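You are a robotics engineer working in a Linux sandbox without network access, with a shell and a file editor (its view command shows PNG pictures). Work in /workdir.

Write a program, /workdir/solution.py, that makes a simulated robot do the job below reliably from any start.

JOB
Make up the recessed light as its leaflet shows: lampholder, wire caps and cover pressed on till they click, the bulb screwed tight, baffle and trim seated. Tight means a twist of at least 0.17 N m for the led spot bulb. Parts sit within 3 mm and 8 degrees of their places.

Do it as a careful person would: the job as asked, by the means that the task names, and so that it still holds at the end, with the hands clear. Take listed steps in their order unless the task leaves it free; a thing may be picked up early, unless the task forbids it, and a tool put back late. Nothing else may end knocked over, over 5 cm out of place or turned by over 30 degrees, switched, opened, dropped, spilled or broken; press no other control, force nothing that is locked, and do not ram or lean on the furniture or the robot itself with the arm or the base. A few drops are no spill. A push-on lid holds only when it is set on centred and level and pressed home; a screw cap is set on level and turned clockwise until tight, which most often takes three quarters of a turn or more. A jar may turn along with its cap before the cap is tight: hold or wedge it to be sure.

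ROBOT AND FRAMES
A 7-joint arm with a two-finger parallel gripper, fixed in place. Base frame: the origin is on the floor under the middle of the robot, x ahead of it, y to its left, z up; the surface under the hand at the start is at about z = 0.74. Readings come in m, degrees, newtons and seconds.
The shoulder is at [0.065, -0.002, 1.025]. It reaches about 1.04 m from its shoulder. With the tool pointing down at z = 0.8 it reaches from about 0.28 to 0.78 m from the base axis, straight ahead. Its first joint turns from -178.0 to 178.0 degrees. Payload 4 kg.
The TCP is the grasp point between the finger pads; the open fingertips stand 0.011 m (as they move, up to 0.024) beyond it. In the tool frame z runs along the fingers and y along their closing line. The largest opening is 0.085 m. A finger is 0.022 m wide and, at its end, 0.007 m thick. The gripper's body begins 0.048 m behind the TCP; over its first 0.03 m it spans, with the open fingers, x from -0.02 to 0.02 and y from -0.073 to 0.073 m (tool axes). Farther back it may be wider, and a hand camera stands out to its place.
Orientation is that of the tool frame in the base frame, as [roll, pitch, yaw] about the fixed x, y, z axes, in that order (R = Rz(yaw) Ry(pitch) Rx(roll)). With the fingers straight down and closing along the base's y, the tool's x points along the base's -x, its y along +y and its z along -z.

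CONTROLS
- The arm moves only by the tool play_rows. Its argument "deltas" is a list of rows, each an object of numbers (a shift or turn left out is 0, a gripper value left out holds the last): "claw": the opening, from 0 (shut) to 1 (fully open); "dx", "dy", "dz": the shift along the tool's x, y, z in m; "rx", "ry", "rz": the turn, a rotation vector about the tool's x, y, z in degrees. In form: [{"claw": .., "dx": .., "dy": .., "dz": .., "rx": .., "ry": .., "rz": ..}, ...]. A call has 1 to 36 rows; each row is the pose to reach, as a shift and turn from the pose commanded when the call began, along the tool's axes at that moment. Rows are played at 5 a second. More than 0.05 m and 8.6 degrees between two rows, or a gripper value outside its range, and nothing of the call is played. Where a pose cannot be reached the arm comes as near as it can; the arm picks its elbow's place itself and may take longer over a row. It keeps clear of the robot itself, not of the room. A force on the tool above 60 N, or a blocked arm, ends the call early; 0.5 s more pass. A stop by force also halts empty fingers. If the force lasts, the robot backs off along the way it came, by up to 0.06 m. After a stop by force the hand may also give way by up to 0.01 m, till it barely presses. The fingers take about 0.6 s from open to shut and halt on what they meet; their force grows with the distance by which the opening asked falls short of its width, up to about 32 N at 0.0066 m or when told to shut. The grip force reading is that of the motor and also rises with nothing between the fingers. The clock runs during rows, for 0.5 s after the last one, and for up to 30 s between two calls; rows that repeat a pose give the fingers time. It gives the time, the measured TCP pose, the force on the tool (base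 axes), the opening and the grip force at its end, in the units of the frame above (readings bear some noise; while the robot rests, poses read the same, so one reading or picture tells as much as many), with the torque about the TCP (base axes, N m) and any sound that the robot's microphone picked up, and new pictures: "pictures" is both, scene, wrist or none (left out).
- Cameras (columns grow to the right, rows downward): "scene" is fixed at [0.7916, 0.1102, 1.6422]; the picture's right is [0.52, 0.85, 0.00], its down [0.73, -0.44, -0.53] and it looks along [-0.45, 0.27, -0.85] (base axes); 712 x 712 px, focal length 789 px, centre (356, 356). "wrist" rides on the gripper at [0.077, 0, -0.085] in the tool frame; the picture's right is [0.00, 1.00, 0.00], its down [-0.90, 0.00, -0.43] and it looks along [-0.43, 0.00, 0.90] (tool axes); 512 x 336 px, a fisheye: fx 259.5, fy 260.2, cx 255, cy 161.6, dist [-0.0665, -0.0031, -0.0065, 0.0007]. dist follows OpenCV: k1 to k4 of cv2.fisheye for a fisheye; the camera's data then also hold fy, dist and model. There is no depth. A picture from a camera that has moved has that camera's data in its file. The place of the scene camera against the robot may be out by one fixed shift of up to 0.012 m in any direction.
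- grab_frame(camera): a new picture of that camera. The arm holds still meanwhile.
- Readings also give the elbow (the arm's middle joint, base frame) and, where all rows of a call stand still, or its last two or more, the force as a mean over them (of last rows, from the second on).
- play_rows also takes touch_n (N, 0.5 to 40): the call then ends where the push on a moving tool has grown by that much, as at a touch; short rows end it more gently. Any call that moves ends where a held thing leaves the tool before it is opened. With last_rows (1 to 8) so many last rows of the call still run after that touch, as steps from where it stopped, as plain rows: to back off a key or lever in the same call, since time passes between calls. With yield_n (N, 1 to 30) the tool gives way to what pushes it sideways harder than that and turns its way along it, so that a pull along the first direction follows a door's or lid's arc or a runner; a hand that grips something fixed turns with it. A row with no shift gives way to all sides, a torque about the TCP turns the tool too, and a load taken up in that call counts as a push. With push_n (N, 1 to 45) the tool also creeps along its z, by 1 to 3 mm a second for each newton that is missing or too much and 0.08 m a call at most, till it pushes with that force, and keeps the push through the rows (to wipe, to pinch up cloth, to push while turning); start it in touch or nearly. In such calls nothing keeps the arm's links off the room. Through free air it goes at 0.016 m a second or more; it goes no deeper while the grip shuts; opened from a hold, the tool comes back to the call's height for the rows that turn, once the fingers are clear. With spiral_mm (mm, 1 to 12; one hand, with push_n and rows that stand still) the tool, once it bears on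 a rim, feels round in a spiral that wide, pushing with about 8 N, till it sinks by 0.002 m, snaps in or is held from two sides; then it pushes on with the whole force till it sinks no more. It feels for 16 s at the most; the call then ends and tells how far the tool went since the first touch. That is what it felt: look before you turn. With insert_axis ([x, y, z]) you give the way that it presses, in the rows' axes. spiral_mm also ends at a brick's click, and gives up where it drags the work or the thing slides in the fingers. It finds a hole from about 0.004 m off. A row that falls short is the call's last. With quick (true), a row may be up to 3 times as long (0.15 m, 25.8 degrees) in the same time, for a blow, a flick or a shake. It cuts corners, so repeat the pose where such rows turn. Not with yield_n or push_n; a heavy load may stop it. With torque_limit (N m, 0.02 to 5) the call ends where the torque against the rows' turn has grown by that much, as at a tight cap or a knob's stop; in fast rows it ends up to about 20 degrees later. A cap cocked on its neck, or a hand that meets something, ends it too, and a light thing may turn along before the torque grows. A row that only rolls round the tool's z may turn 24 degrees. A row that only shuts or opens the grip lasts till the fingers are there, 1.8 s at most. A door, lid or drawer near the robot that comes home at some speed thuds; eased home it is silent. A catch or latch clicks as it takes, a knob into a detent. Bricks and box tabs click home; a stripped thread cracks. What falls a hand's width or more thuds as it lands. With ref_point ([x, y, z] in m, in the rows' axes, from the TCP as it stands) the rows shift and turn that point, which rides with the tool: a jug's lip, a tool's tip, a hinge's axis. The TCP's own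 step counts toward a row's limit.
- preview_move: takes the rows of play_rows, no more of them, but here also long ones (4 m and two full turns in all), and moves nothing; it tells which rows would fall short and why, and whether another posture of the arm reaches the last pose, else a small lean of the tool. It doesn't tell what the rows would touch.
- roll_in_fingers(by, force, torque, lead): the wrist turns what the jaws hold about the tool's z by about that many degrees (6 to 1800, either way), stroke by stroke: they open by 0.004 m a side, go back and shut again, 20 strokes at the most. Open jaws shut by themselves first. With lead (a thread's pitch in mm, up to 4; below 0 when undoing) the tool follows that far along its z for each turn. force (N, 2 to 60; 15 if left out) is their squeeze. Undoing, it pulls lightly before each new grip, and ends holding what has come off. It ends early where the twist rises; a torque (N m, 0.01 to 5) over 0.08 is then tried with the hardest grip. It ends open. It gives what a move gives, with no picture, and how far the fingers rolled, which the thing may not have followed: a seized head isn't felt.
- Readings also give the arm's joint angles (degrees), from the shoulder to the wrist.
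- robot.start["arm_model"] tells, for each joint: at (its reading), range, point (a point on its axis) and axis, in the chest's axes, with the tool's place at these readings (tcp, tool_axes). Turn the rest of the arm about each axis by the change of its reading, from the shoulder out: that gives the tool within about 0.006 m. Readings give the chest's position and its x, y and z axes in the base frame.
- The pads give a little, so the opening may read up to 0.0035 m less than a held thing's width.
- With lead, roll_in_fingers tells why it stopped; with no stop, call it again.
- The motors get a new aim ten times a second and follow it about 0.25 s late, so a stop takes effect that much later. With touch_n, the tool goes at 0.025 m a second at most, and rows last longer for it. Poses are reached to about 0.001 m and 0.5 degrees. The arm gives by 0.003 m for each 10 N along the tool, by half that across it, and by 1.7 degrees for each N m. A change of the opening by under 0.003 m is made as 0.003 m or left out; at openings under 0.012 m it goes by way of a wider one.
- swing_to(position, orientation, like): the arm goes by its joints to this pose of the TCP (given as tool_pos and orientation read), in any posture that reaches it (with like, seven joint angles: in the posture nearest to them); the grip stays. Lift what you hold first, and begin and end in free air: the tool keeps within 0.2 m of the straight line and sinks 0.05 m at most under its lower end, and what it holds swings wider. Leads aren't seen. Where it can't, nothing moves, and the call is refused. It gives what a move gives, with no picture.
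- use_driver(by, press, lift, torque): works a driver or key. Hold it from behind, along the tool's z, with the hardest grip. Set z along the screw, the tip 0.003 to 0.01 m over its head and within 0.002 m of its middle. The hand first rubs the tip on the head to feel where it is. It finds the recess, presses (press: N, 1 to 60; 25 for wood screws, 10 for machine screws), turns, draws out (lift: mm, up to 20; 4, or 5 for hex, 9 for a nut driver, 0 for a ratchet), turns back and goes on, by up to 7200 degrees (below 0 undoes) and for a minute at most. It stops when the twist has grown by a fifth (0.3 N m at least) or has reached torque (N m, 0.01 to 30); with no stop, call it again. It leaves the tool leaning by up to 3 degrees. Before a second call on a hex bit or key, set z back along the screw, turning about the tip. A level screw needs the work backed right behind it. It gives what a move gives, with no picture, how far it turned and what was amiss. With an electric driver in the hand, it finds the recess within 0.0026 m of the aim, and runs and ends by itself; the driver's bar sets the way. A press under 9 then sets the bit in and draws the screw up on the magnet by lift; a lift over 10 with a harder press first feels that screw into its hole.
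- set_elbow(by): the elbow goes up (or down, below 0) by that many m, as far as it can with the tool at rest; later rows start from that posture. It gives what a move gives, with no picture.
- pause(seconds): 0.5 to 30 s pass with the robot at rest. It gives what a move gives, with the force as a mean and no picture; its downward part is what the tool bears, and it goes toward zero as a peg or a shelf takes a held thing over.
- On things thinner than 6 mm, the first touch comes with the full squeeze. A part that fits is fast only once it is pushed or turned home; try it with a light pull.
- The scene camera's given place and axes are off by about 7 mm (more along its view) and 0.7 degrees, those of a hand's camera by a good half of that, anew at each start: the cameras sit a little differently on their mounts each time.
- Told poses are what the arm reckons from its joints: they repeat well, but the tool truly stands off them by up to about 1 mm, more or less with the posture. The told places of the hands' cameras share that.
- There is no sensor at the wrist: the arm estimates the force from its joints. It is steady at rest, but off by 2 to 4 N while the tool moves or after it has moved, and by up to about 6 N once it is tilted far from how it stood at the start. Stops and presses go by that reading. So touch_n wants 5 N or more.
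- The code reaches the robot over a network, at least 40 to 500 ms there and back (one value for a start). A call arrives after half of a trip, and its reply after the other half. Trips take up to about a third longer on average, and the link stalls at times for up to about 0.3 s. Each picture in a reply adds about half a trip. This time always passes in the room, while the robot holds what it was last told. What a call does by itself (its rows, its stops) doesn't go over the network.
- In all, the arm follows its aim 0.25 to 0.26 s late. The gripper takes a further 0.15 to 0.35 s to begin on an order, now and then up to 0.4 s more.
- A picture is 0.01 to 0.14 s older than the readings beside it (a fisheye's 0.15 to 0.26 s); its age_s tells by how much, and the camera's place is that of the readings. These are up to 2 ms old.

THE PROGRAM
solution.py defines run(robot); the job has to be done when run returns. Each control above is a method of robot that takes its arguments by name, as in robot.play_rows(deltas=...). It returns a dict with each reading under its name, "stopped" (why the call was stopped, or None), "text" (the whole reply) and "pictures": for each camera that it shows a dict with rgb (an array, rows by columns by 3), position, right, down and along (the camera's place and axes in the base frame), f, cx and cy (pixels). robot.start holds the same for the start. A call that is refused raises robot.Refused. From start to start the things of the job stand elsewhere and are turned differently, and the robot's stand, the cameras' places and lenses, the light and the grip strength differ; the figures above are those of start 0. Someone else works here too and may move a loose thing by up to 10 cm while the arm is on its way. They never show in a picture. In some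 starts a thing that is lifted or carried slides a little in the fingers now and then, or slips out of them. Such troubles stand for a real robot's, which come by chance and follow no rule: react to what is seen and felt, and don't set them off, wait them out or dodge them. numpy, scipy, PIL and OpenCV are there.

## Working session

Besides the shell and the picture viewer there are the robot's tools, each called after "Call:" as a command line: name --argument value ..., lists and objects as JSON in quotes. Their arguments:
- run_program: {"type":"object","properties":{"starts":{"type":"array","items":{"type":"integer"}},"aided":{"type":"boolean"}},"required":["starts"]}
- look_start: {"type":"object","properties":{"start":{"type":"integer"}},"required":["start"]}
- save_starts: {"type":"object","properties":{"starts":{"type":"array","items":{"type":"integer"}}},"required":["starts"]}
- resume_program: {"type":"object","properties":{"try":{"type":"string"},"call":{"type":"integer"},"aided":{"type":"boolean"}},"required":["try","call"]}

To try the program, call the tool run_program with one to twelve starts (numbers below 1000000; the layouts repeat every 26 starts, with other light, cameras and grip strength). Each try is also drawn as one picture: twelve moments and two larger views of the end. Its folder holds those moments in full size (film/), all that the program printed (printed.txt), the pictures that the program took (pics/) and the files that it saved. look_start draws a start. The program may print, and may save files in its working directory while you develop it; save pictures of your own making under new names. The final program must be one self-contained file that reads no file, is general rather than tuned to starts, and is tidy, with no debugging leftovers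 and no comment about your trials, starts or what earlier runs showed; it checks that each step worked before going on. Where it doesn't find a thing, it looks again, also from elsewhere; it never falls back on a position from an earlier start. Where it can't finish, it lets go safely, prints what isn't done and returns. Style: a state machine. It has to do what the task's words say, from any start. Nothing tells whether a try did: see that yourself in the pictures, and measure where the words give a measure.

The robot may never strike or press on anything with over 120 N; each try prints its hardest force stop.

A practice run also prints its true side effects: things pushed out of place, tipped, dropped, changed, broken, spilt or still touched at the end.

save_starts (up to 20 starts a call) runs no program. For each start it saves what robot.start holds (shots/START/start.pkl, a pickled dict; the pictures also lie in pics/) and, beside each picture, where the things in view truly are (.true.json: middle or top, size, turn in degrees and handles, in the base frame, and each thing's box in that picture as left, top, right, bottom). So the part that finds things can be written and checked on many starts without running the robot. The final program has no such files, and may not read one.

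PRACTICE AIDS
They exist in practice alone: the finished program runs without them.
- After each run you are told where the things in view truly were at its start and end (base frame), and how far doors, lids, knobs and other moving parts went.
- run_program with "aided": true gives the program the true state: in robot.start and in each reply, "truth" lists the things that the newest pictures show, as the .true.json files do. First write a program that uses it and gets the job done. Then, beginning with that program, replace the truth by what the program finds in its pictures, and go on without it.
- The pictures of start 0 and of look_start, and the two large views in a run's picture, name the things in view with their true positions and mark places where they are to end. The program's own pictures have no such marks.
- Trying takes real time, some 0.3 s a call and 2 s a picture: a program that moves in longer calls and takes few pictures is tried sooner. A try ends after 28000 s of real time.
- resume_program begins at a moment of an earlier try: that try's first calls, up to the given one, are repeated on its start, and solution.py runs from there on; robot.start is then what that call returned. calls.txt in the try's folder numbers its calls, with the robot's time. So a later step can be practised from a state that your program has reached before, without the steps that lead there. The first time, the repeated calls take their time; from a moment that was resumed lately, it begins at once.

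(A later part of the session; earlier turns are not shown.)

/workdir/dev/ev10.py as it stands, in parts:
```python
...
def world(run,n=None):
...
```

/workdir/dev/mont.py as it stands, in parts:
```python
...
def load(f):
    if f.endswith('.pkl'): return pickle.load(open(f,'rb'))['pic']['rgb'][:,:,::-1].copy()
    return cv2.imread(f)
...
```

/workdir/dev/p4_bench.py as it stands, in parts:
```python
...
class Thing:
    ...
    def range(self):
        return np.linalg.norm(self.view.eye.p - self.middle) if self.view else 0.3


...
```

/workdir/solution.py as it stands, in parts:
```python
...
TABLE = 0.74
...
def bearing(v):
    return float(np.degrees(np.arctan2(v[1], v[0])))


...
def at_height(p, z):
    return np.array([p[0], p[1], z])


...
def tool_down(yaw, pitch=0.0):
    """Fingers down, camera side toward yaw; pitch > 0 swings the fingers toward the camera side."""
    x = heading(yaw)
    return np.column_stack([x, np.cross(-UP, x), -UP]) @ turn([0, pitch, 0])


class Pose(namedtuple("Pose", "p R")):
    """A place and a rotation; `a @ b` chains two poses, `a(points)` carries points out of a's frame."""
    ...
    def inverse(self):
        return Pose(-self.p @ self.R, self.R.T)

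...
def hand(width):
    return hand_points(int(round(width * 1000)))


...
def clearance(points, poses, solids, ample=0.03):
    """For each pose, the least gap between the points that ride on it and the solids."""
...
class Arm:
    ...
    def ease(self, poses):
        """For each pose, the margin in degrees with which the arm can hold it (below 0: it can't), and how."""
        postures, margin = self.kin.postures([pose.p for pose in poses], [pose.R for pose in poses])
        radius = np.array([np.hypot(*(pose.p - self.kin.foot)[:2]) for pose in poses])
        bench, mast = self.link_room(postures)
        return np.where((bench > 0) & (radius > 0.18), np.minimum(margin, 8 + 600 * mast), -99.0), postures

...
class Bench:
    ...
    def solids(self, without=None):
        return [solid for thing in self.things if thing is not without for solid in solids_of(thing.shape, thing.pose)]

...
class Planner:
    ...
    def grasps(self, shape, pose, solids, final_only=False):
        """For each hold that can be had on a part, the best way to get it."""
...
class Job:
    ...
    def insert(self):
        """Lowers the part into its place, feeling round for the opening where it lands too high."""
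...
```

View /tmp/m.png

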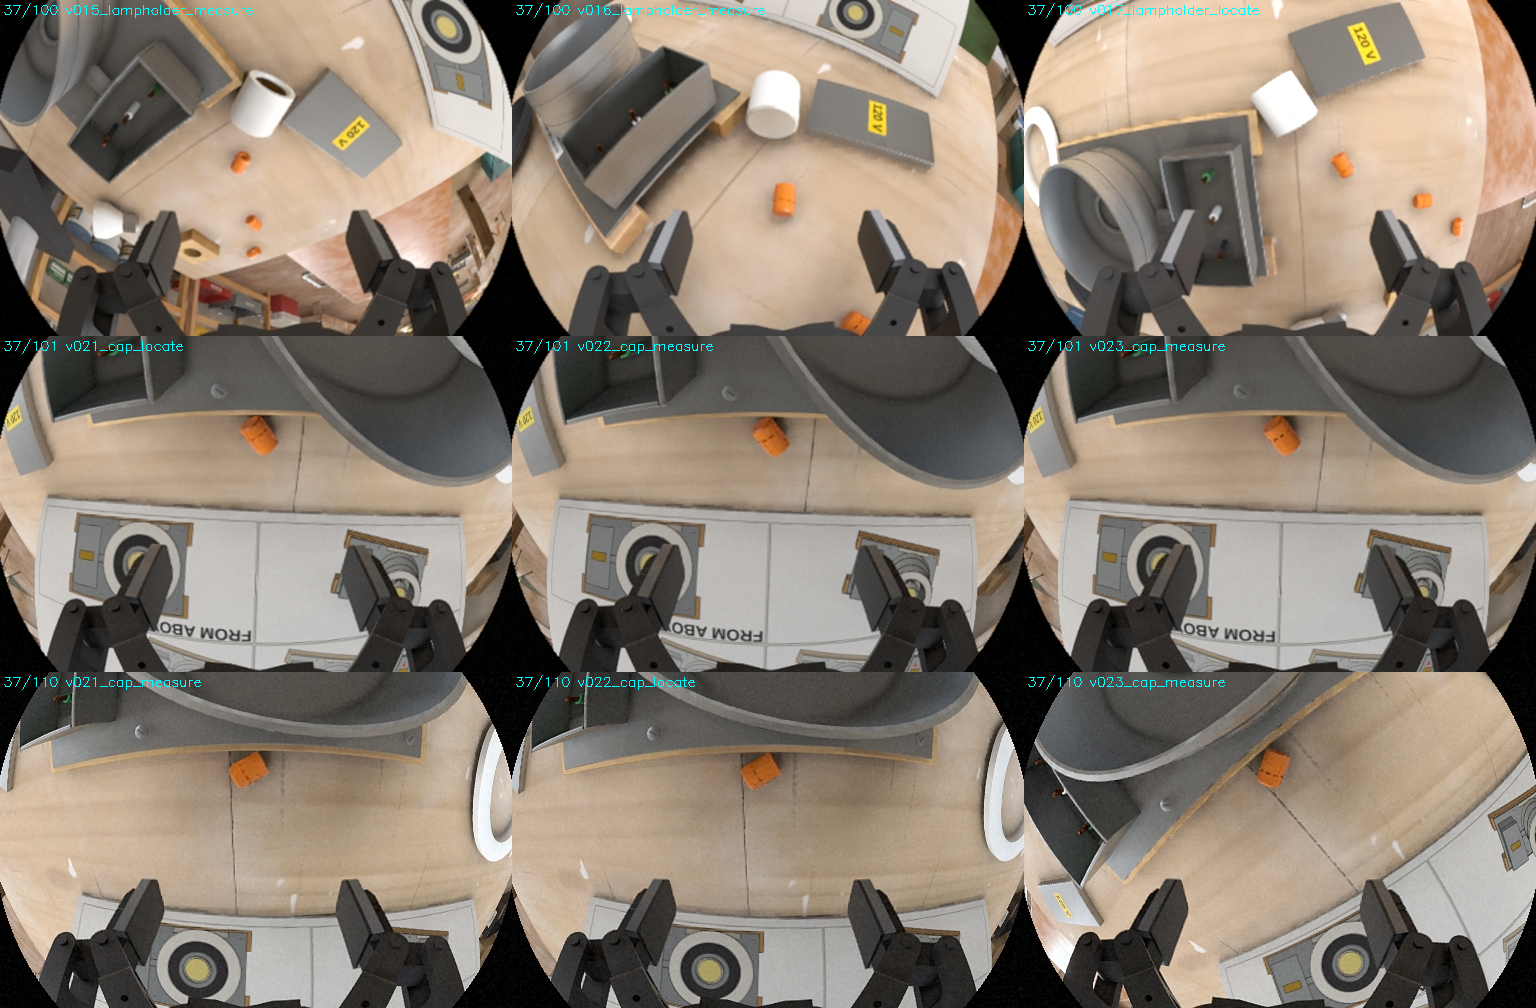

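```bash
cd /workdir && ls -d runs/*_start23 runs/*_start6 runs/*_start32 runs/*_start49 2>/dev/null; for r in $(ls -d runs/03*_start23 runs/03*_start6 runs/02*_start23 runs/02*_start6 2>/dev/null); do echo $r; grep -E "^## move" $r/log.txt | cut -c1-170; done; python3 - <<'EOF'
import json,glob
for i in range(26):
    f=glob.glob(f'/workdir/shots/{i}/pics/*scene*.true.json')[0]
    d=json.load(open(f))
    if i in (6,23): print(i,json.dumps(d)[:2500])
EOF
```

```text
runs/004_start6
runs/007_start6
runs/009_start23
runs/023_start23
runs/023_start6
runs/024_start6
runs/027_start23
runs/036_start6
runs/023_start23
## move True 39.2838 30.5338 tool [0.6172 0.1207 0.7828] [ 0.  0. -1.] w 0.0380 0.0080 0.0050 to [0.5193 0.2392 0.762 ] [0. 0. 1.]
## move True 8.5262 8.5262 tool [ 0.6133 -0.1109  0.7771] [-0.3217 -0.1161 -0.9397] w 0.0500 0.0080 0.0050 to [0.5193 0.2392 0.789 ] [0. 0. 1.]
## move False 219.2835 49.2336 tool [0.6202 0.1827 0.7664] [ 0.  0. -1.] w 0.0230 0.0080 0.0050 to [0.467  0.0387 0.747 ] [ 0.1736 -0.9848  0.    ]
## move False 85.5966 0.0000 tool [0.4705 0.0136 0.7663] [-0.115   0.6977 -0.7071] w 0.0140 0.0080 0.0050 to [0.4687 0.0294 0.74  ] [0. 0. 1.]
## move True 43.5000 0.0000 tool [0.4689 0.0287 0.7719] [ 0.  0. -1.] w 0.0140 0.0080 0.0020 to [0.4859 0.1208 0.7805] [0. 0. 1.]
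## move False 89.8367 6.0000 tool [0.3966 0.0434 0.7663] [ 0.2012 -0.6779 -0.7071] w 0.0140 0.0080 0.0050 to [0.4537 0.0144 0.74  ] [0. 0. 1.]
## move True 43.5000 0.0000 tool [0.4517 0.0178 0.7719] [ 0.  0. -1.] w 0.0140 0.0080 0.0020 to [0.5519 0.1206 0.7805] [0. 0. 1.]
## move False 99.2522 29.4506 tool [ 0.4457 -0.0591  0.7663] [ 0.1447 -0.6921 -0.7071] w 0.0140 0.0050 0.0050 to [ 0.4684 -0.0606  0.74  ] [0. 0. 1.]
## move True 25.5000 0.0000 tool [ 0.4678 -0.0574  0.7719] [ 0.  0. -1.] w 0.0140 0.0080 0.0020 to [0.5189 0.1207 0.7805] [0. 0. 1.]
## move True 16.5000 0.0000 tool [ 0.5725 -0.0224  0.7618] [ 0.  0. -1.] w 0.0600 0.0080 0.0050 to [0.5189 0.1207 0.7935] [0. 0. 1.]
runs/023_start6
## move True 11.4516 2.7016 tool [0.569  0.2658 0.7806] [ 0.0074  0.0269 -0.9996] w 0.0380 0.0080 0.0050 to [0.4699 0.3904 0.762 ] [0. 0. 1.]
## move True 12.0158 12.0158 tool [ 0.2861 -0.0009  0.7782] [-0.202  0.691 -0.694] w 0.0500 0.0080 0.0050 to [0.4699 0.3904 0.789 ] [0. 0. 1.]
## move False 219.8830 61.8312 tool [0.5662 0.372  0.7664] [ 0. -0. -1.] w 0.0230 0.0080 0.0050 to [0.5981 0.2197 0.747 ] [ 0.1736 -0.9848  0.    ]
## move False 219.7760 64.9201 tool [0.5661 0.3721 0.7664] [-0.  0. -1.] w 0.0230 0.0080 0.0050 to [0.6014 0.2197 0.747 ] [-0.1736 -0.9848  0.    ]
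## move False 82.7922 0.0000 tool [0.5988 0.1946 0.7663] [ 0.1243  0.6961 -0.7071] w 0.0140 0.0080 0.0050 to [0.5998 0.2103 0.74  ] [0. 0. 1.]
## move True 43.5000 0.0000 tool [0.6003 0.211  0.7719] [ 0.  0. -1.] w 0.0140 0.0080 0.0020 to [0.4368 0.272  0.7805] [0. 0. 1.]
## move False 147.6466 35.0000 tool [0.404  0.2036 0.7664] [ 0. -0. -1.] w 0.0230 0.0080 0.0050 to [0.415  0.1737 0.747 ] [ 0.5   -0.866  0.   ]
## move False 75.1712 2.4723 tool [0.4291 0.1522 0.7663] [-0.3535  0.6124 -0.7071] w 0.0140 0.0080 0.0050 to [0.4197 0.1655 0.74  ] [0. 0. 1.]
## move False 128.7943 7.0000 tool [0.2962 0.3445 0.7678] [-0.5113  0.0623 -0.8572] w 0.0140 0.0080 0.0050 to [0.3238 0.3423 0.747 ] [-0.9397  0.342   0.    ]
## move False 89.2792 14.6791 tool [0.2998 0.3526 0.7643] [ 0.6721 -0.2427 -0.6996] w 0.0140 0.0080 0.0050 to [0.3149 0.3456 0.74  ] [0. 0. 1.]
## move False 129.3342 22.5000 tool [0.4577 0.161  0.7673] [-0.  0. -1.] w 0.0140 0.0080 0.0050 to [0.43   0.1737 0.747 ] [ 0.5   -0.866  0.   ]
## move False 75.5268 2.8874 tool [0.4448 0.1528 0.7661] [-0.4166  0.5779 -0.7018] w 0.0140 0.0080 0.0050 to [0.4347 0.1655 0.74  ] [0. 0. 1.]
## move True 43.5000 0.0000 tool [0.4347 0.1666 0.7719] [ 0.  0. -1.] w 0.0140 0.0080 0.0020 to [0.4368 0.272  0.7805] [0. 0. 1.]
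## move True 43.5000 0.0000 tool [0.4346 0.1667 0.7719] [ 0.  0. -1.] w 0.0140 0.0080 0.0020 to [0.4368 0.272  0.7805] [0. 0. 1.]
## move True 43.5000 0.0000 tool [0.4347 0.1664 0.7719] [ 0.  0. -1.] w 0.0140 0.0080 0.0020 to [0.4368 0.272  0.7805] [0. 0. 1.]
runs/024_start6
## move True 12.2242 2.5140 tool [0.569  0.266  0.7828] [ 0.  0. -1.] w 0.0380 0.0080 0.0050 to [0.47   0.3904 0.762 ] [0. 0. 1.]
## move True 17.8173 12.0158 tool [ 0.2856 -0.0007  0.7782] [-0.1984  0.6921 -0.694 ] w 0.0500 0.0080 0.0050 to [0.47   0.3904 0.789 ] [0. 0. 1.]
## move False 281.0819 67.8630 tool [0.566  0.372  0.7664] [-0. -0. -1.] w 0.0230 0.0080 0.0050 to [0.5985 0.2198 0.747 ] [ 0.1736 -0.9848  0.    ]
## move False 277.0132 65.8377 tool [0.5662 0.3721 0.7664] [-0.  0. -1.] w 0.0230 0.0080 0.0050 to [0.6018 0.2198 0.747 ] [-0.1736 -0.9848  0.    ]
## move False 116.0731 0.5981 tool [0.5987 0.1935 0.7628] [ 0.1441  0.7721 -0.6189] w 0.0140 0.0080 0.0050 to [0.6001 0.2105 0.74  ] [0. 0. 1.]
## move False 118.7428 2.6814 tool [0.5908 0.1947 0.7663] [ 0.352   0.6133 -0.7071] w 0.0140 0.0080 0.0050 to [0.6001 0.2105 0.74  ] [0. 0. 1.]
## move True 48.3104 0.3618 tool [0.6156 0.1515 0.765 ] [ 0.0145 -0.0568 -0.9983] w 0.0140 0.0080 0.0020 to [0.4371 0.2719 0.7805] [0. 0. 1.]
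## move False 204.3419 35.0000 tool [0.4043 0.2037 0.7664] [ 0. -0. -1.] w 0.0230 0.0080 0.0050 to [0.4129 0.1715 0.747 ] [ 0.766  -0.6428  0.    ]
## move False 106.1074 1.9609 tool [0.4336 0.1564 0.7647] [-0.5667  0.4446 -0.6937] w 0.0140 0.0080 0.0050 to [0.4201 0.1654 0.74  ] [0. 0. 1.]
## move True 45.7145 0.0796 tool [0.4217 0.1657 0.7649] [-0.0671 -0.0424 -0.9968] w 0.0140 0.0080 0.0020 to [0.5031 0.2719 0.7805] [0. 0. 1.]
## move True 45.1092 0.0000 tool [0.4181 0.1677 0.7669] [ 0.  0. -1.] w 0.0140 0.0080 0.0020 to [0.5031 0.2719 0.7805] [0. 0. 1.]
## move False 169.0719 19.0000 tool [0.2905 0.3451 0.7677] [-0.2567  0.0332 -0.9659] w 0.0140 0.0080 0.0050 to [0.3167 0.3359 0.747 ] [-0.1736  0.9848  0.    ]
## move False 96.2597 6.0320 tool [0.3144 0.3618 0.7652] [ 0.125  -0.6822 -0.7204] w 0.0140 0.0080 0.0050 to [0.3151 0.3003 0.74  ] [0. 0. 1.]
## move True 29.9232 0.0000 tool [0.3145 0.3015 0.7669] [ 0.  0. -1.] w 0.0140 0.0080 0.0020 to [0.4701 0.2719 0.7805] [0. 0. 1.]
## move True 21.4956 0.0000 tool [0.5009 0.0942 0.7618] [ 0.  0. -1.] w 0.0600 0.0080 0.0050 to [0.4701 0.2719 0.7935] [0. 0. 1.]
## move True 13.0132 0.0000 tool [0.3198 0.5505 0.7832] [ 0.  0. -1.] w 0.0080 0.0080 0.0050 to [0.47   0.3904 0.8075] [0. 0. 1.]
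## move True 9.0049 4.8000 tool [0.4907 0.6391 0.7675] [ 0.0538  0.2008 -0.9781] w 0.0225 0.0080 0.0050 to [0.47   0.3904 0.837 ] [0. 0. 1.]
runs/027_start23
## move True 40.5340 30.8561 tool [0.6172 0.1202 0.7828] [ 0.  0. -1.] w 0.0380 0.0080 0.0050 to [0.5193 0.2392 0.762 ] [0. 0. 1.]
## move True 15.4534 8.5040 tool [ 0.613  -0.1108  0.7771] [-0.3217 -0.1162 -0.9397] w 0.0500 0.0080 0.0050 to [0.5193 0.2392 0.789 ] [0. 0. 1.]
## move False 289.9367 49.7138 tool [0.6202 0.1828 0.7664] [ 0.  0. -1.] w 0.0230 0.0080 0.0050 to [0.4641 0.0376 0.747 ] [ 0.5   -0.866  0.   ]
## move False 108.5400 0.4547 tool [0.4777 0.0152 0.7663] [-0.3363  0.622  -0.7071] w 0.0140 0.0080 0.0050 to [ 0.4838 -0.0007  0.74  ] [0. 0. 1.]
## move True 44.4699 0.0000 tool [ 0.483  -0.0014  0.7669] [ 0.  0. -1.] w 0.0140 0.0080 0.0020 to [0.4861 0.1208 0.7805] [0. 0. 1.]
## move False 115.8815 4.0000 tool [0.3965 0.0436 0.7663] [ 0.2077 -0.6759 -0.7071] w 0.0140 0.0080 0.0050 to [ 0.4688 -0.0006  0.74  ] [0. 0. 1.]
## move True 44.7770 0.0000 tool [ 0.469  -0.0008  0.7669] [ 0.  0. -1.] w 0.0140 0.0080 0.0020 to [0.5521 0.1207 0.7805] [0. 0. 1.]
## move False 115.8865 29.5767 tool [ 0.4455 -0.0592  0.7663] [ 0.1503 -0.691  -0.7071] w 0.0140 0.0025 0.0050 to [ 0.4837 -0.0307  0.74  ] [0. 0. 1.]
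## move True 29.7557 0.0000 tool [ 0.4832 -0.031   0.7669] [ 0.  0. -1.] w 0.0140 0.0080 0.0020 to [0.5191 0.1207 0.7805] [0. 0. 1.]
## move True 18.4268 0.0000 tool [ 0.5914 -0.1109  0.7618] [ 0.  0. -1.] w 0.0600 0.0080 0.0050 to [0.5191 0.1207 0.7935] [0. 0. 1.]
## move True 13.4822 0.0000 tool [0.393  0.5333 0.7832] [ 0.  0. -1.] w 0.0080 0.0080 0.0050 to [0.5193 0.2392 0.8075] [0. 0. 1.]
## move True 2.9036 0.0000 tool [0.5733 0.3724 0.7664] [ 0.  0. -1.] w 0.0225 0.0080 0.0050 to [0.5193 0.2392 0.837 ] [0. 0. 1.]
runs/036_start6
## move True 12.9061 3.1944 tool [0.5688 0.266  0.7828] [ 0.  0. -1.] w 0.0380 0.0080 0.0050 to [0.4696 0.3905 0.762 ] [0. 0. 1.]
## move False 217.7381 30.2748 tool [0.5945 0.3235 0.7752] [-0.0187 -0.1304 -0.9913] w 0.0380 0.0080 0.0050 to [0.5808 0.1973 0.759 ] [ 0.5   -0.866  0.   ]
## move False 93.8069 16.2485 tool [0.5974 0.1584 0.7674] [-0.4381  0.7471 -0.5   ] w 0.0380 0.0080 0.0050 to [0.5903 0.1809 0.74  ] [0. 0. 1.]
## move True 10.2493 0.0000 tool [0.5907 0.1791 0.7828] [ 0.  0. -1.] w 0.0380 0.0080 0.0050 to [0.4696 0.3905 0.762 ] [0. 0. 1.]
## move True 17.7946 12.0158 tool [ 0.2862 -0.0012  0.7782] [-0.2081  0.6892 -0.694 ] w 0.0500 0.0080 0.0050 to [0.4696 0.3905 0.789 ] [0. 0. 1.]
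6 {"time_s": 0.0, "things": [{"name": "light baffle", "centre": [0.32, 0.488, 0.758], "size": [0.134, 0.134, 0.037], "yaw": 178.0, "tilt": 0, "foot_top_z": [0.74, 0.777], "box": [156, 378, 270, 491]}, {"name": "light trim ring", "centre": [0.554, 0.627, 0.749], "size": [0.15, 0.15, 0.018], "yaw": -166.0, "tilt": 0, "foot_top_z": [0.74, 0.758], "box": [106, 176, 225, 288]}, {"name": "porcelain lampholder", "centre": [0.569, 0.266, 0.759], "size": [0.038, 0.038, 0.038], "yaw": -13.0, "tilt": 0, "foot_top_z": [0.74, 0.778], "box": [429, 270, 463, 308]}, {"name": "led spot bulb", "centre": [0.284, 0.029, 0.76], "size": [0.05, 0.05, 0.066], "yaw": 85.0, "tilt": 74, "foot_top_z": [0.727, 0.793], "box": [558, 550, 623, 601]}, {"name": "push-on wire cap", "centre": [0.404, 0.204, 0.747], "size": [0.014, 0.014, 0.019], "yaw": 41.0, "tilt": 90, "foot_top_z": [0.74, 0.754], "box": [454, 422, 471, 441]}, {"name": "push-on wire cap", "centre": [0.283, 0.346, 0.747], "size": [0.014, 0.014, 0.019], "yaw": -7.0, "tilt": 90, "foot_top_z": [0.74, 0.754], "box": [312, 488, 329, 507]}, {"name": "push-on wire cap", "centre": [0.561, 0.371, 0.747], "size": [0.014, 0.014, 0.019], "yaw": -59.0, "tilt": 90, "foot_top_z": [0.74, 0.754], "box": [356, 271, 371, 282]}, {"name": "splice cover", "centre": [0.501, 0.094, 0.745], "size": [0.06, 0.116, 0.011], "yaw": -28.0, "tilt": 0, "foot_top_z": [0.74, 0.751], "box": [516, 331, 621, 430]}]}
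23 {"time_s": 0.0, "things": [{"name": "light baffle", "centre": [0.394, 0.471, 0.758], "size": [0.134, 0.134, 0.037], "yaw": 178.0, "tilt": 0, "foot_top_z": [0.74, 0.777], "box": [230, 299, 304, 355]}, {"name": "light trim ring", "centre": [0.557, 0.435, 0.749], "size": [0.15, 0.15, 0.018], "yaw": 87.0, "tilt": 0, "foot_top_z": [0.74, 0.758], "box": [314, 284, 404, 339]}, {"name": "porcelain lampholder", "centre": [0.618, 0.121, 0.759], "size": [0.038, 0.038, 0.038], "yaw": 24.0, "tilt": 0, "foot_top_z": [0.74, 0.778], "box": [508, 373, 537, 410]}, {"name": "led spot bulb", "centre": [0.59, -0.12, 0.76], "size": [0.05, 0.05, 0.066], "yaw": -160.0, "tilt": 74, "foot_top_z": [0.727, 0.793], "box": [631, 474, 683, 536]}, {"name": "push-on wire cap", "centre": [0.45, -0.075, 0.747], "size": [0.014, 0.014, 0.019], "yaw": 102.0, "tilt": 90, "foot_top_z": [0.74, 0.754], "box": [528, 537, 549, 557]}, {"name": "push-on wire cap", "centre": [0.402, 0.028, 0.747], "size": [0.014, 0.014, 0.019], "yaw": 107.0, "tilt": 90, "foot_top_z": [0.74, 0.754], "box": [438, 500, 457, 517]}, {"name": "splice cover", "centre": [0.573, -0.022, 0.745], "size": [0.06, 0.116, 0.011], "yaw": -84.0, "tilt": 0, "foot_top_z": [0.74, 0.751], "box": [528, 437, 623, 513]}, {"name": "recessed light leaflet", "centre": [0.773, 0.18, 0.873], "size": [0.42, 0.193, 0.265], "yaw": -93.0, "tilt": 0, "foot_top_z": [0.74, 1.005], "box": [435, 134, 712, 447]}]}
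```

```bash
cd /workdir && cat > /tmp/d1.py <<'EOF'
import sys; sys.path.insert(0,'/workdir/dev')
from ev10 import *
for run in sys.argv[1:]:
    d,H,B,th,a,pl=world(run); Hi=H.inverse()
    print(run,'leaflet',Hi(B.leaflet.p),bearing((Hi@B.leaflet).R[:,0]))
    S=B.solids(th)
    for skip in range(len(S)):
        g=pl.grasps(th.shape,th.pose,S[:skip]+S[skip+1:])
        if g: print(skip,Hi(S[skip].pose.p),S[skip][1:],len(g),round(g[0].cost))
EOF
python3 /tmp/d1.py 037_start101 037_start110; diff <(sed -n '/^def cramped_hold/,/^HOVER/p' runs/027_start23/solution.py) <(sed -n '/^def cramped_hold/,/^HOVER/p' solution.py); diff <(sed -n '/def strain/,/def placings/p' runs/027_start23/solution.py) <(sed -n '/def strain/,/def placings/p' solution.py)
```

```text
037_start101 leaflet [0.05  0.162 0.   ] -3.0000000000000004
0 [0.035 0.    0.   ] (0.125, 0.079, 0, 0.759, 0.0) 12 65
1 [0. 0. 0.] (0, 0, 0.066, 0.83, 0.003) 2 75
9 [0.0564 0.2843 0.    ] (0.22, np.float64(0.0875), 0, np.float64(0.875), 0.0) 1 61
037_start110 leaflet [-0.03   0.204  0.   ] -3.0000000000000004
0 [0.035 0.    0.   ] (0.125, 0.079, 0, 0.759, 0.0) 52 41
0a1,39
> def cramped_hold(shape, across, skew, slant, aside):
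>     """A hold for a lying part with little room round it: by its sides (`across` 0) or its ends (90), maybe askew."""
>     width, span = (round(float(np.abs(heading(a)[:2]) @ (2 * shape.radius, shape.height)), 3) for a in (across, across + skew))
>     straight = hold(shape.middle, 0.005, width, slant, 25 + 0.5 * abs(skew) + 1000 * abs(aside), False)
>     tool = straight.tool.turned(turn([across, 0, 0]), shape.middle)
>     return straight._replace(tool=tool.shifted(aside * tool.R[:, 0]), skew=skew, span=span)
> 
> 
> def turning_hold(slant):
>     """A hold near one end of an overturned cover."""
>     return hold((-0.03 * np.sign(slant), 0, COVER.height), 0.0, 0.060, slant, 0, False)
> 
> 
> def slants(least, most, step=15):
>     return sorted({sign * slant for slant in range(least, most + 1, step) for sign in (1, -1)})
> 
> 
> HOLDS = {
>     HOLDER: [hold((0, 0, 0.026), 0.007, 0.038, s, 0.3 * abs(s), abs(s) <= 15) for s in slants(0, 105)]
>     + [hold((0, 0, 0.012), 0.007, 0.038, s, 30, False) for s in slants(120, 165)],
>     BULB: [hold((0, 0, 0.0555), 0.012, 0.050, s, 0.3 * abs(abs(s) - 34) + 20 * (s > 0), abs(s) < 80)
>            for s in slants(14, 144, 10)]
>     + [hold((0, 0, 0.012), 0.006, 0.026, s, 40, False) for s in slants(60, 135)],
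>     CAP: [hold((0, 0, 0.0115), depth, 0.014, s, 0.3 * abs(s) + 20 * (depth < 0.005))
>           for s in slants(0, 15) for depth in (0.004, 0.009)]
>     + [hold((0, 0, 0.0115), 0.004, 0.014, s, 0.5 * abs(abs(s) - 45) + 4 * (s > 0), False)
>        for s in slants(31, 59, 7) + slants(75, 90)]
>     + [hold((0, 0, 0.0075), 0.004, 0.014, s, 25, False) for s in slants(105, 135)]
>     + [hold((x, 0, 0.0115), 0.004, 0.014, s, 30 + 1000 * abs(x), False) for s in (0, 180) for x in (-0.007, -0.004, 0.004, 0.007)]
>     + [cramped_hold(CAP, across, skew, s, aside) for across in (0, 90, -90) for skew in (0, -13, 13, -26, 26)
>        for s in slants(75, 105) for aside in (0, -0.005, 0.005) if abs(skew) < 20 or not across],
>     COVER: [hold((x, 0, 0.0), 0.0, 0.060, s, 0.4 * abs(s) + 500 * abs(x), abs(x) < 0.04 and abs(s) <= 40)
>             for s in slants(0, 50, 10) for x in (0, -0.015, 0.015, -0.03, 0.03, -0.045, 0.045)]
>     + [turning_hold(s) for s in slants(120, 132, 6)]
>     + [hold((0, 0, COVER.height), 0.0, 0.060, s, 5, False) for s in slants(150, 180)],
>     BAFFLE: [hold((0, y, 0.019 + 0.00012 * abs(s)), 0.0, 0.008, s, abs(s)) for s in slants(0, 15) for y in (-0.063, 0.063)],
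>     TRIM: [hold((0, y, 0.002), 0.0, 0.0225, s, 0.4 * abs(s)) for s in slants(0, 36, 12) for y in (-0.0638, 0.0638)],
> }
> HOVER = 0.045
21c21
<             cost[k] += sum(40 for distance, angle in map(tools[k].apart, self.failed) if distance < 0.03 and angle < 25)
---
>             cost[k] += 40 * (self.arm.setbacks(tools[k]) + self.arm.setbacks(tools[k].shifted(UP * HOVER)))
30a31
>                 spun = spun.turned(turn(spun.R[:, 0] * each.skew), spun(shape.middle)) if each.skew else spun
37,39c38,40
<         for width in {each.width for each, _, _ in options}:
<             alike = [option for option in options if option[0].width == width]
<             strains = self.strain([tool for _, _, tool in alike], width, (0.008, 0.005, 0.0025), solids)
---
>         for span in {each.span for each, _, _ in options}:
>             alike = [option for option in options if option[0].span == span]
>             strains = self.strain([tool for _, _, tool in alike], span, (0.008, 0.005, 0.0025), solids)
```

```bash
cd /workdir && sed -n '/^def hold/,/^HOVER/p' runs/027_start23/solution.py | head -60; cat > /tmp/d2.py <<'EOF'
import sys; sys.path.insert(0,'/workdir/dev')
from ev10 import *
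for run in sys.argv[1:]:
    d,H,B,th,a,pl=world(run); Hi=H.inverse()
    S=B.solids(th)
    # vertical tools at all yaws
    for yaw in range(0,360,15):
        R=H.R@tool_down(yaw); t=Pose(at_height(th.middle,TABLE+0.0013+0.0245),R)
        print(yaw, 'ease %.0f'%a.ease([t])[0][0], ['%d:%.1f'%(k,1000*c) for k,c in enumerate([clearance(hand(0.028),[t],[s])[0] for s in S]) if c<0.01])
EOF
python3 /tmp/d2.py 037_start101 037_start110
```

```text
def holder_sense(view, pose):
    """Above 0 where the picture shows the lampholder's bore at the pose's top, below 0 where at its bottom."""
    end_on = unit(pose.inverse()(view.eye.p) - HOLDER.middle)[2]
    if abs(end_on) < 0.5:
        return 0.0
    inner, rim = (np.median(view.read("blue", pose(circle(r, HOLDER.height * (end_on > 0))))) for r in (0.0105, 0.016))
    return np.sign(end_on) * np.clip(0.85 - inner / rim, -0.1, 0.3)


SENSES = {CAP: cap_sense, HOLDER: holder_sense}


def find_cover(view, floor):
    plan = Plan(view, COVER.height, floor)
    yellow = plan.channel("yellow")
    score = plan.mean(yellow > 0.4, 0, 0.016) * plan.mean(plan.channel("warm") < -0.03, 0.021, 0.029)
    return [best_fit(COVER, [level(p, yaw) for yaw in range(0, 180, 12)], [view]) for p in plan.peaks(score, 0.12, 2)]


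FINDERS = {STAND: find_stand, HOLDER: find_holder, BULB: find_bulb, CAP: find_caps,
           COVER: find_cover, BAFFLE: find_baffle, TRIM: find_trim}


def find_anywhere(shape, views, home, taken):
    """A part that may lean or lie on top of other things, from several views; it is at none of the `taken` places."""
    guesses = [home, home.shifted(UP * 0.01)] + [found.pose for height in np.arange(0, 0.11, 0.02)
                                                 for found in FINDERS[shape](views[0], TABLE + height)]
    guesses = [pose for pose in guesses if all(np.linalg.norm(pose(shape.middle) - p) > 0.012 for p in taken)]
    guesses += [pose.turned(turn(heading(side) * 22), pose(shape.middle)) for pose in guesses for side in range(0, 360, 60)]
    return best_fit(shape, guesses, views, (10, 5), 8, spread=LEANING, reaches=(8, 5, 3, 2))


def find_leaflet(views, housing):
    """The leaflet's pose: where its lower part is grey paper and the strip round it is wood."""
    xs, zs = np.linspace(-0.195, 0.195, 9), (0.012, 0.03, 0.06)
    paper = np.array([[x, 0.008 * LEAFLET_SLOPE, 0.008] for x in xs]
                     + [[x, z * LEAFLET_SLOPE, z] for x in (-0.2, 0.2) for z in zs])
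    wood = np.array([[x, -0.008, 0] for x in xs] + [[x, z * LEAFLET_SLOPE, z] for x in (-0.225, 0.225) for z in zs])
    x, y = np.meshgrid(np.arange(-0.3, 0.35, 0.01), np.arange(0.12, 0.4, 0.007))
    shifts = np.stack([x, y, 0 * x], axis=-1).reshape(-1, 1, 3)
    best = (-np.inf, None)
    for yaw in range(-21, 22, 3):
        score = 0
        for points, sign in ((paper, -1), (wood, 1)):
            world = housing(shifts + level([0, 0, 0], yaw)(points))
            for view in views:
                pixels = view.project(world)
                warmth = view.sample("warm", pixels) / (view.sample("light", pixels) + 0.1)
                inside = (pixels[..., 1] > 0) & (pixels[..., 1] < view.centre[1] + 30)
                score = score + sign * (np.clip(warmth + 0.16, -0.1, 0.1) * inside).sum(1)
        if score.max() > best[0]:
            best = (score.max(), housing @ level(shifts[np.argmax(score), 0], yaw))
    return best[1]


# ---------------------------------------------------------------- room to move

class Solid(namedtuple("Solid", "pose hx hy radius top wall", defaults=(0.0,))):
    """An upright prism with a rounded rectangle for its plan; with `wall`, only its wall of that thickness."""

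0 ease 51 ['0:-10.4', '1:-1.2']
15 ease 51 ['0:-10.4', '1:-1.0', '3:1.5', '8:9.2']
30 ease 51 ['0:-10.4', '3:0.7']
45 ease 51 ['0:-8.1', '3:0.2']
60 ease 51 ['0:-3.8', '3:1.4', '9:6.4']
75 ease 51 ['0:0.5', '3:6.4', '9:1.3']
90 ease 51 ['0:5.6', '1:9.6', '9:1.4']
105 ease 51 ['0:0.5', '1:-1.3', '9:2.5']
120 ease 51 ['0:-3.8', '1:-1.2']
135 ease 51 ['0:-8.1', '1:-0.6']
150 ease 51 ['0:-10.4', '1:-1.4']
165 ease 51 ['0:-10.4', '1:-1.1', '8:9.4']
180 ease 51 ['0:-10.4', '1:-1.2']
195 ease 51 ['0:-10.4', '1:-1.0', '3:1.5', '8:9.2']
210 ease 51 ['0:-10.4', '3:0.7']
225 ease 51 ['0:-8.1', '3:0.2', '15:8.8']
240 ease 43 ['0:-3.8', '3:1.4', '15:8.8']
255 ease 28 ['0:0.5', '3:6.4', '15:8.8']
270 ease 13 ['0:5.6', '1:9.6']
285 ease -2 ['0:0.5', '1:-1.3']
300 ease 7 ['0:-3.8', '1:-1.2']
315 ease 22 ['0:-8.1', '1:-0.6']
330 ease 37 ['0:-10.4', '1:-1.4']
345 ease 51 ['0:-10.4', '1:-1.1', '8:9.4']
0 ease 49 ['0:-10.4', '1:-1.3', '20:-0.2']
15 ease 57 ['0:-10.8', '1:-1.3', '20:2.0']
30 ease 57 ['0:-11.3', '1:-1.3']
45 ease 57 ['0:-10.4', '1:-0.9']
60 ease 57 ['0:-8.0', '1:2.3', '20:9.0']
75 ease 57 ['0:-3.7', '1:7.0']
90 ease 57 ['0:1.4', '1:5.4', '20:9.8']
105 ease 57 ['0:-3.7', '1:-1.1']
120 ease 57 ['0:-8.0', '1:-1.4']
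135 ease 57 ['0:-10.4', '1:-1.3', '20:8.4']
150 ease 57 ['0:-11.3', '1:-1.4', '20:-1.3']
165 ease 57 ['0:-10.8', '1:-0.8', '20:1.4']
180 ease 57 ['0:-10.4', '1:-1.3', '20:-0.2']
195 ease 57 ['0:-10.8', '1:-1.3', '20:2.0']
210 ease 57 ['0:-11.3', '1:-1.3']
225 ease 57 ['0:-10.4', '1:-0.9']
240 ease 57 ['0:-8.0', '1:2.3', '20:8.8']
255 ease 46 ['0:-3.7', '1:7.0', '20:8.8']
270 ease 31 ['0:1.4', '1:5.4', '20:8.8']
285 ease 16 ['0:-3.7', '1:-1.1', '20:9.0']
300 ease 1 ['0:-8.0', '1:-1.4']
315 ease 4 ['0:-10.4', '1:-1.3', '20:8.4']
330 ease 19 ['0:-11.3', '1:-1.4', '20:-1.3']
345 ease 34 ['0:-10.8', '1:-0.8', '20:1.4']
```

```bash
cd /workdir && for d in runs/0[23]*; do if ! grep -q "test drop" $d/log.txt 2>/dev/null; then grep -A60 -E "FAULT.*(slipped|left the tool)" $d/log.txt 2>/dev/null | grep -E "FAULT.*(slipped|left the tool)|!! examined|^## located" | awk -v d=$(basename $d) '/FAULT/{print d, $0; n=0; next} n<1{print "      ", $0; n++}' | cut -c1-150; fi; done; ls -d runs/0[23]* | wc -l
```

```text
020_start0 ## !! FAULT a move was stopped: stopped in row 2: the held thing left the tool; the commanded pose is now the measured one
021_start0 ## !! FAULT a move was stopped: stopped in row 4: the held thing left the tool; the commanded pose is now the measured one
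023_start2 ## !! FAULT a swing was stopped: the held thing left the tool; the commanded pose is now the measured one
       ## located [0.4257 0.2066 0.747 ] 1.0000 true-est [ 0.1 -0.2  0. ] tilt 90/90.0 dyaw -180
023_start24 ## !! FAULT a move was stopped: stopped in row 5: the held thing left the tool; the commanded pose is now the measured one
       ## located [ 0.6654 -0.1356  0.747 ] 1.0000 true-est [-0.5  0.5  0. ] tilt 90/90.0 dyaw -0
023_start3 ## !! FAULT a move was stopped: stopped in row 6: the held thing left the tool; the commanded pose is now the measured one
       ## located [0.6608 0.3312 0.747 ] 1.0000 true-est [1.6 0.9 0. ] tilt 90/90.0 dyaw 0
023_start3 ## !! FAULT a swing was stopped: the held thing left the tool; the commanded pose is now the measured one
023_start6 ## !! FAULT a swing was stopped: the held thing left the tool; the commanded pose is now the measured one
       ## located [0.3967 0.1974 0.747 ] 1.0000 true-est [0.1 0.4 0. ] tilt 90/90.0 dyaw -0
023_start6 ## !! FAULT a swing was stopped: the held thing left the tool; the commanded pose is now the measured one
       ## located [0.2745 0.3467 0.747 ] 1.0000 true-est [-0.9  0.4  0. ] tilt 90/90.0 dyaw -0
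023_start6 ## !! FAULT a swing was stopped: the held thing left the tool; the commanded pose is now the measured one
       ## located [0.4504 0.1625 0.747 ] 1.0000 true-est [-0.6 -0.4  0. ] tilt 88/90.0 dyaw -84
023_start9 ## !! FAULT a swing was stopped: the held thing left the tool; the commanded pose is now the measured one
       ## located [0.2728 0.4057 0.74  ] 1.0000 true-est [-0.8  0.3 -0.5] tilt 180/0.0 dyaw 121
024_start12 ## !! FAULT a move was stopped: stopped in row 22: the held thing left the tool; the commanded pose is now the measured one
       ## located [0.6777 0.1712 0.747 ] 1.0000 true-est [-0.6 -0.5  0. ] tilt 90/90.0 dyaw -0
024_start2 ## !! FAULT a move was stopped: stopped in row 5: the held thing left the tool; the commanded pose is now the measured one
       ## located [0.4084 0.2138 0.747 ] 1.0000 true-est [-0.1 -0.1  0. ] tilt 90/90.0 dyaw 0
024_start2 ## !! FAULT a move was stopped: stopped in row 15: the held thing left the tool; the commanded pose is now the measured one
       ## located [0.4259 0.3071 0.74  ] 1.0000 true-est [ 0.1 -0.1 -0.5] tilt 0/0.0 dyaw 90
027_start24 ## !! FAULT the bulb slipped out of the fingers
       ## !! examined 0.4375 [ 0.3968 -0.1144 -0.0026] true-est [-849.8  757.9 -717.4] tilt 74/98.1 dyaw -85
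028_start30 ## !! FAULT a move was stopped: stopped in row 2: the held thing left the tool; the commanded pose is now the measured one
       ## !! examined 1.0000 [ 0.3172 -0.0374  0.0079] true-est [ 0.4 -0.7  1.1] tilt 0/1.8 dyaw 113
028_start30 ## !! FAULT the cover slipped out of the fingers
033_start21 ## !! FAULT the wire cap slipped out of the fingers
       ## !! examined 1.0000 [ 0.2693 -0.0115  0.0057] true-est [-0.5  1.1  1.3] tilt 88/91.9 dyaw -89
033_start24 ## !! FAULT the wire cap slipped out of the fingers
       ## !! examined 1.0000 [ 0.0572 -0.1657  0.0059] true-est [0.  0.1 1.1] tilt 88/93.3 dyaw -92
033_start39 ## !! FAULT a swing was stopped: the held thing left the tool; the commanded pose is now the measured one
       ## !! examined 1.0000 [ 0.0924 -0.1183  0.0065] true-est [1.1 0.7 0.5] tilt 88/84.0 dyaw 90
037_start100 ## !! FAULT the lampholder slipped out of the fingers
       ## !! examined 0.9792 [0.181  0.0804 0.0188] true-est [-0.2 -1.2  0.2] tilt 90/90.3 dyaw 91
037_start105 ## !! FAULT the wire cap slipped out of the fingers
       ## !! examined 1.0000 [0.1884 0.0007 0.0064] true-est [-0.3 -0.   0.6] tilt 88/92.3 dyaw 95
037_start107 ## !! FAULT the trim slipped out of the fingers
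       ## !! examined 0.9427 [-0.1326  0.061   0.0186] true-est [ 0.5 -0.7  1.4] tilt 12/11.1 dyaw -46
86
```

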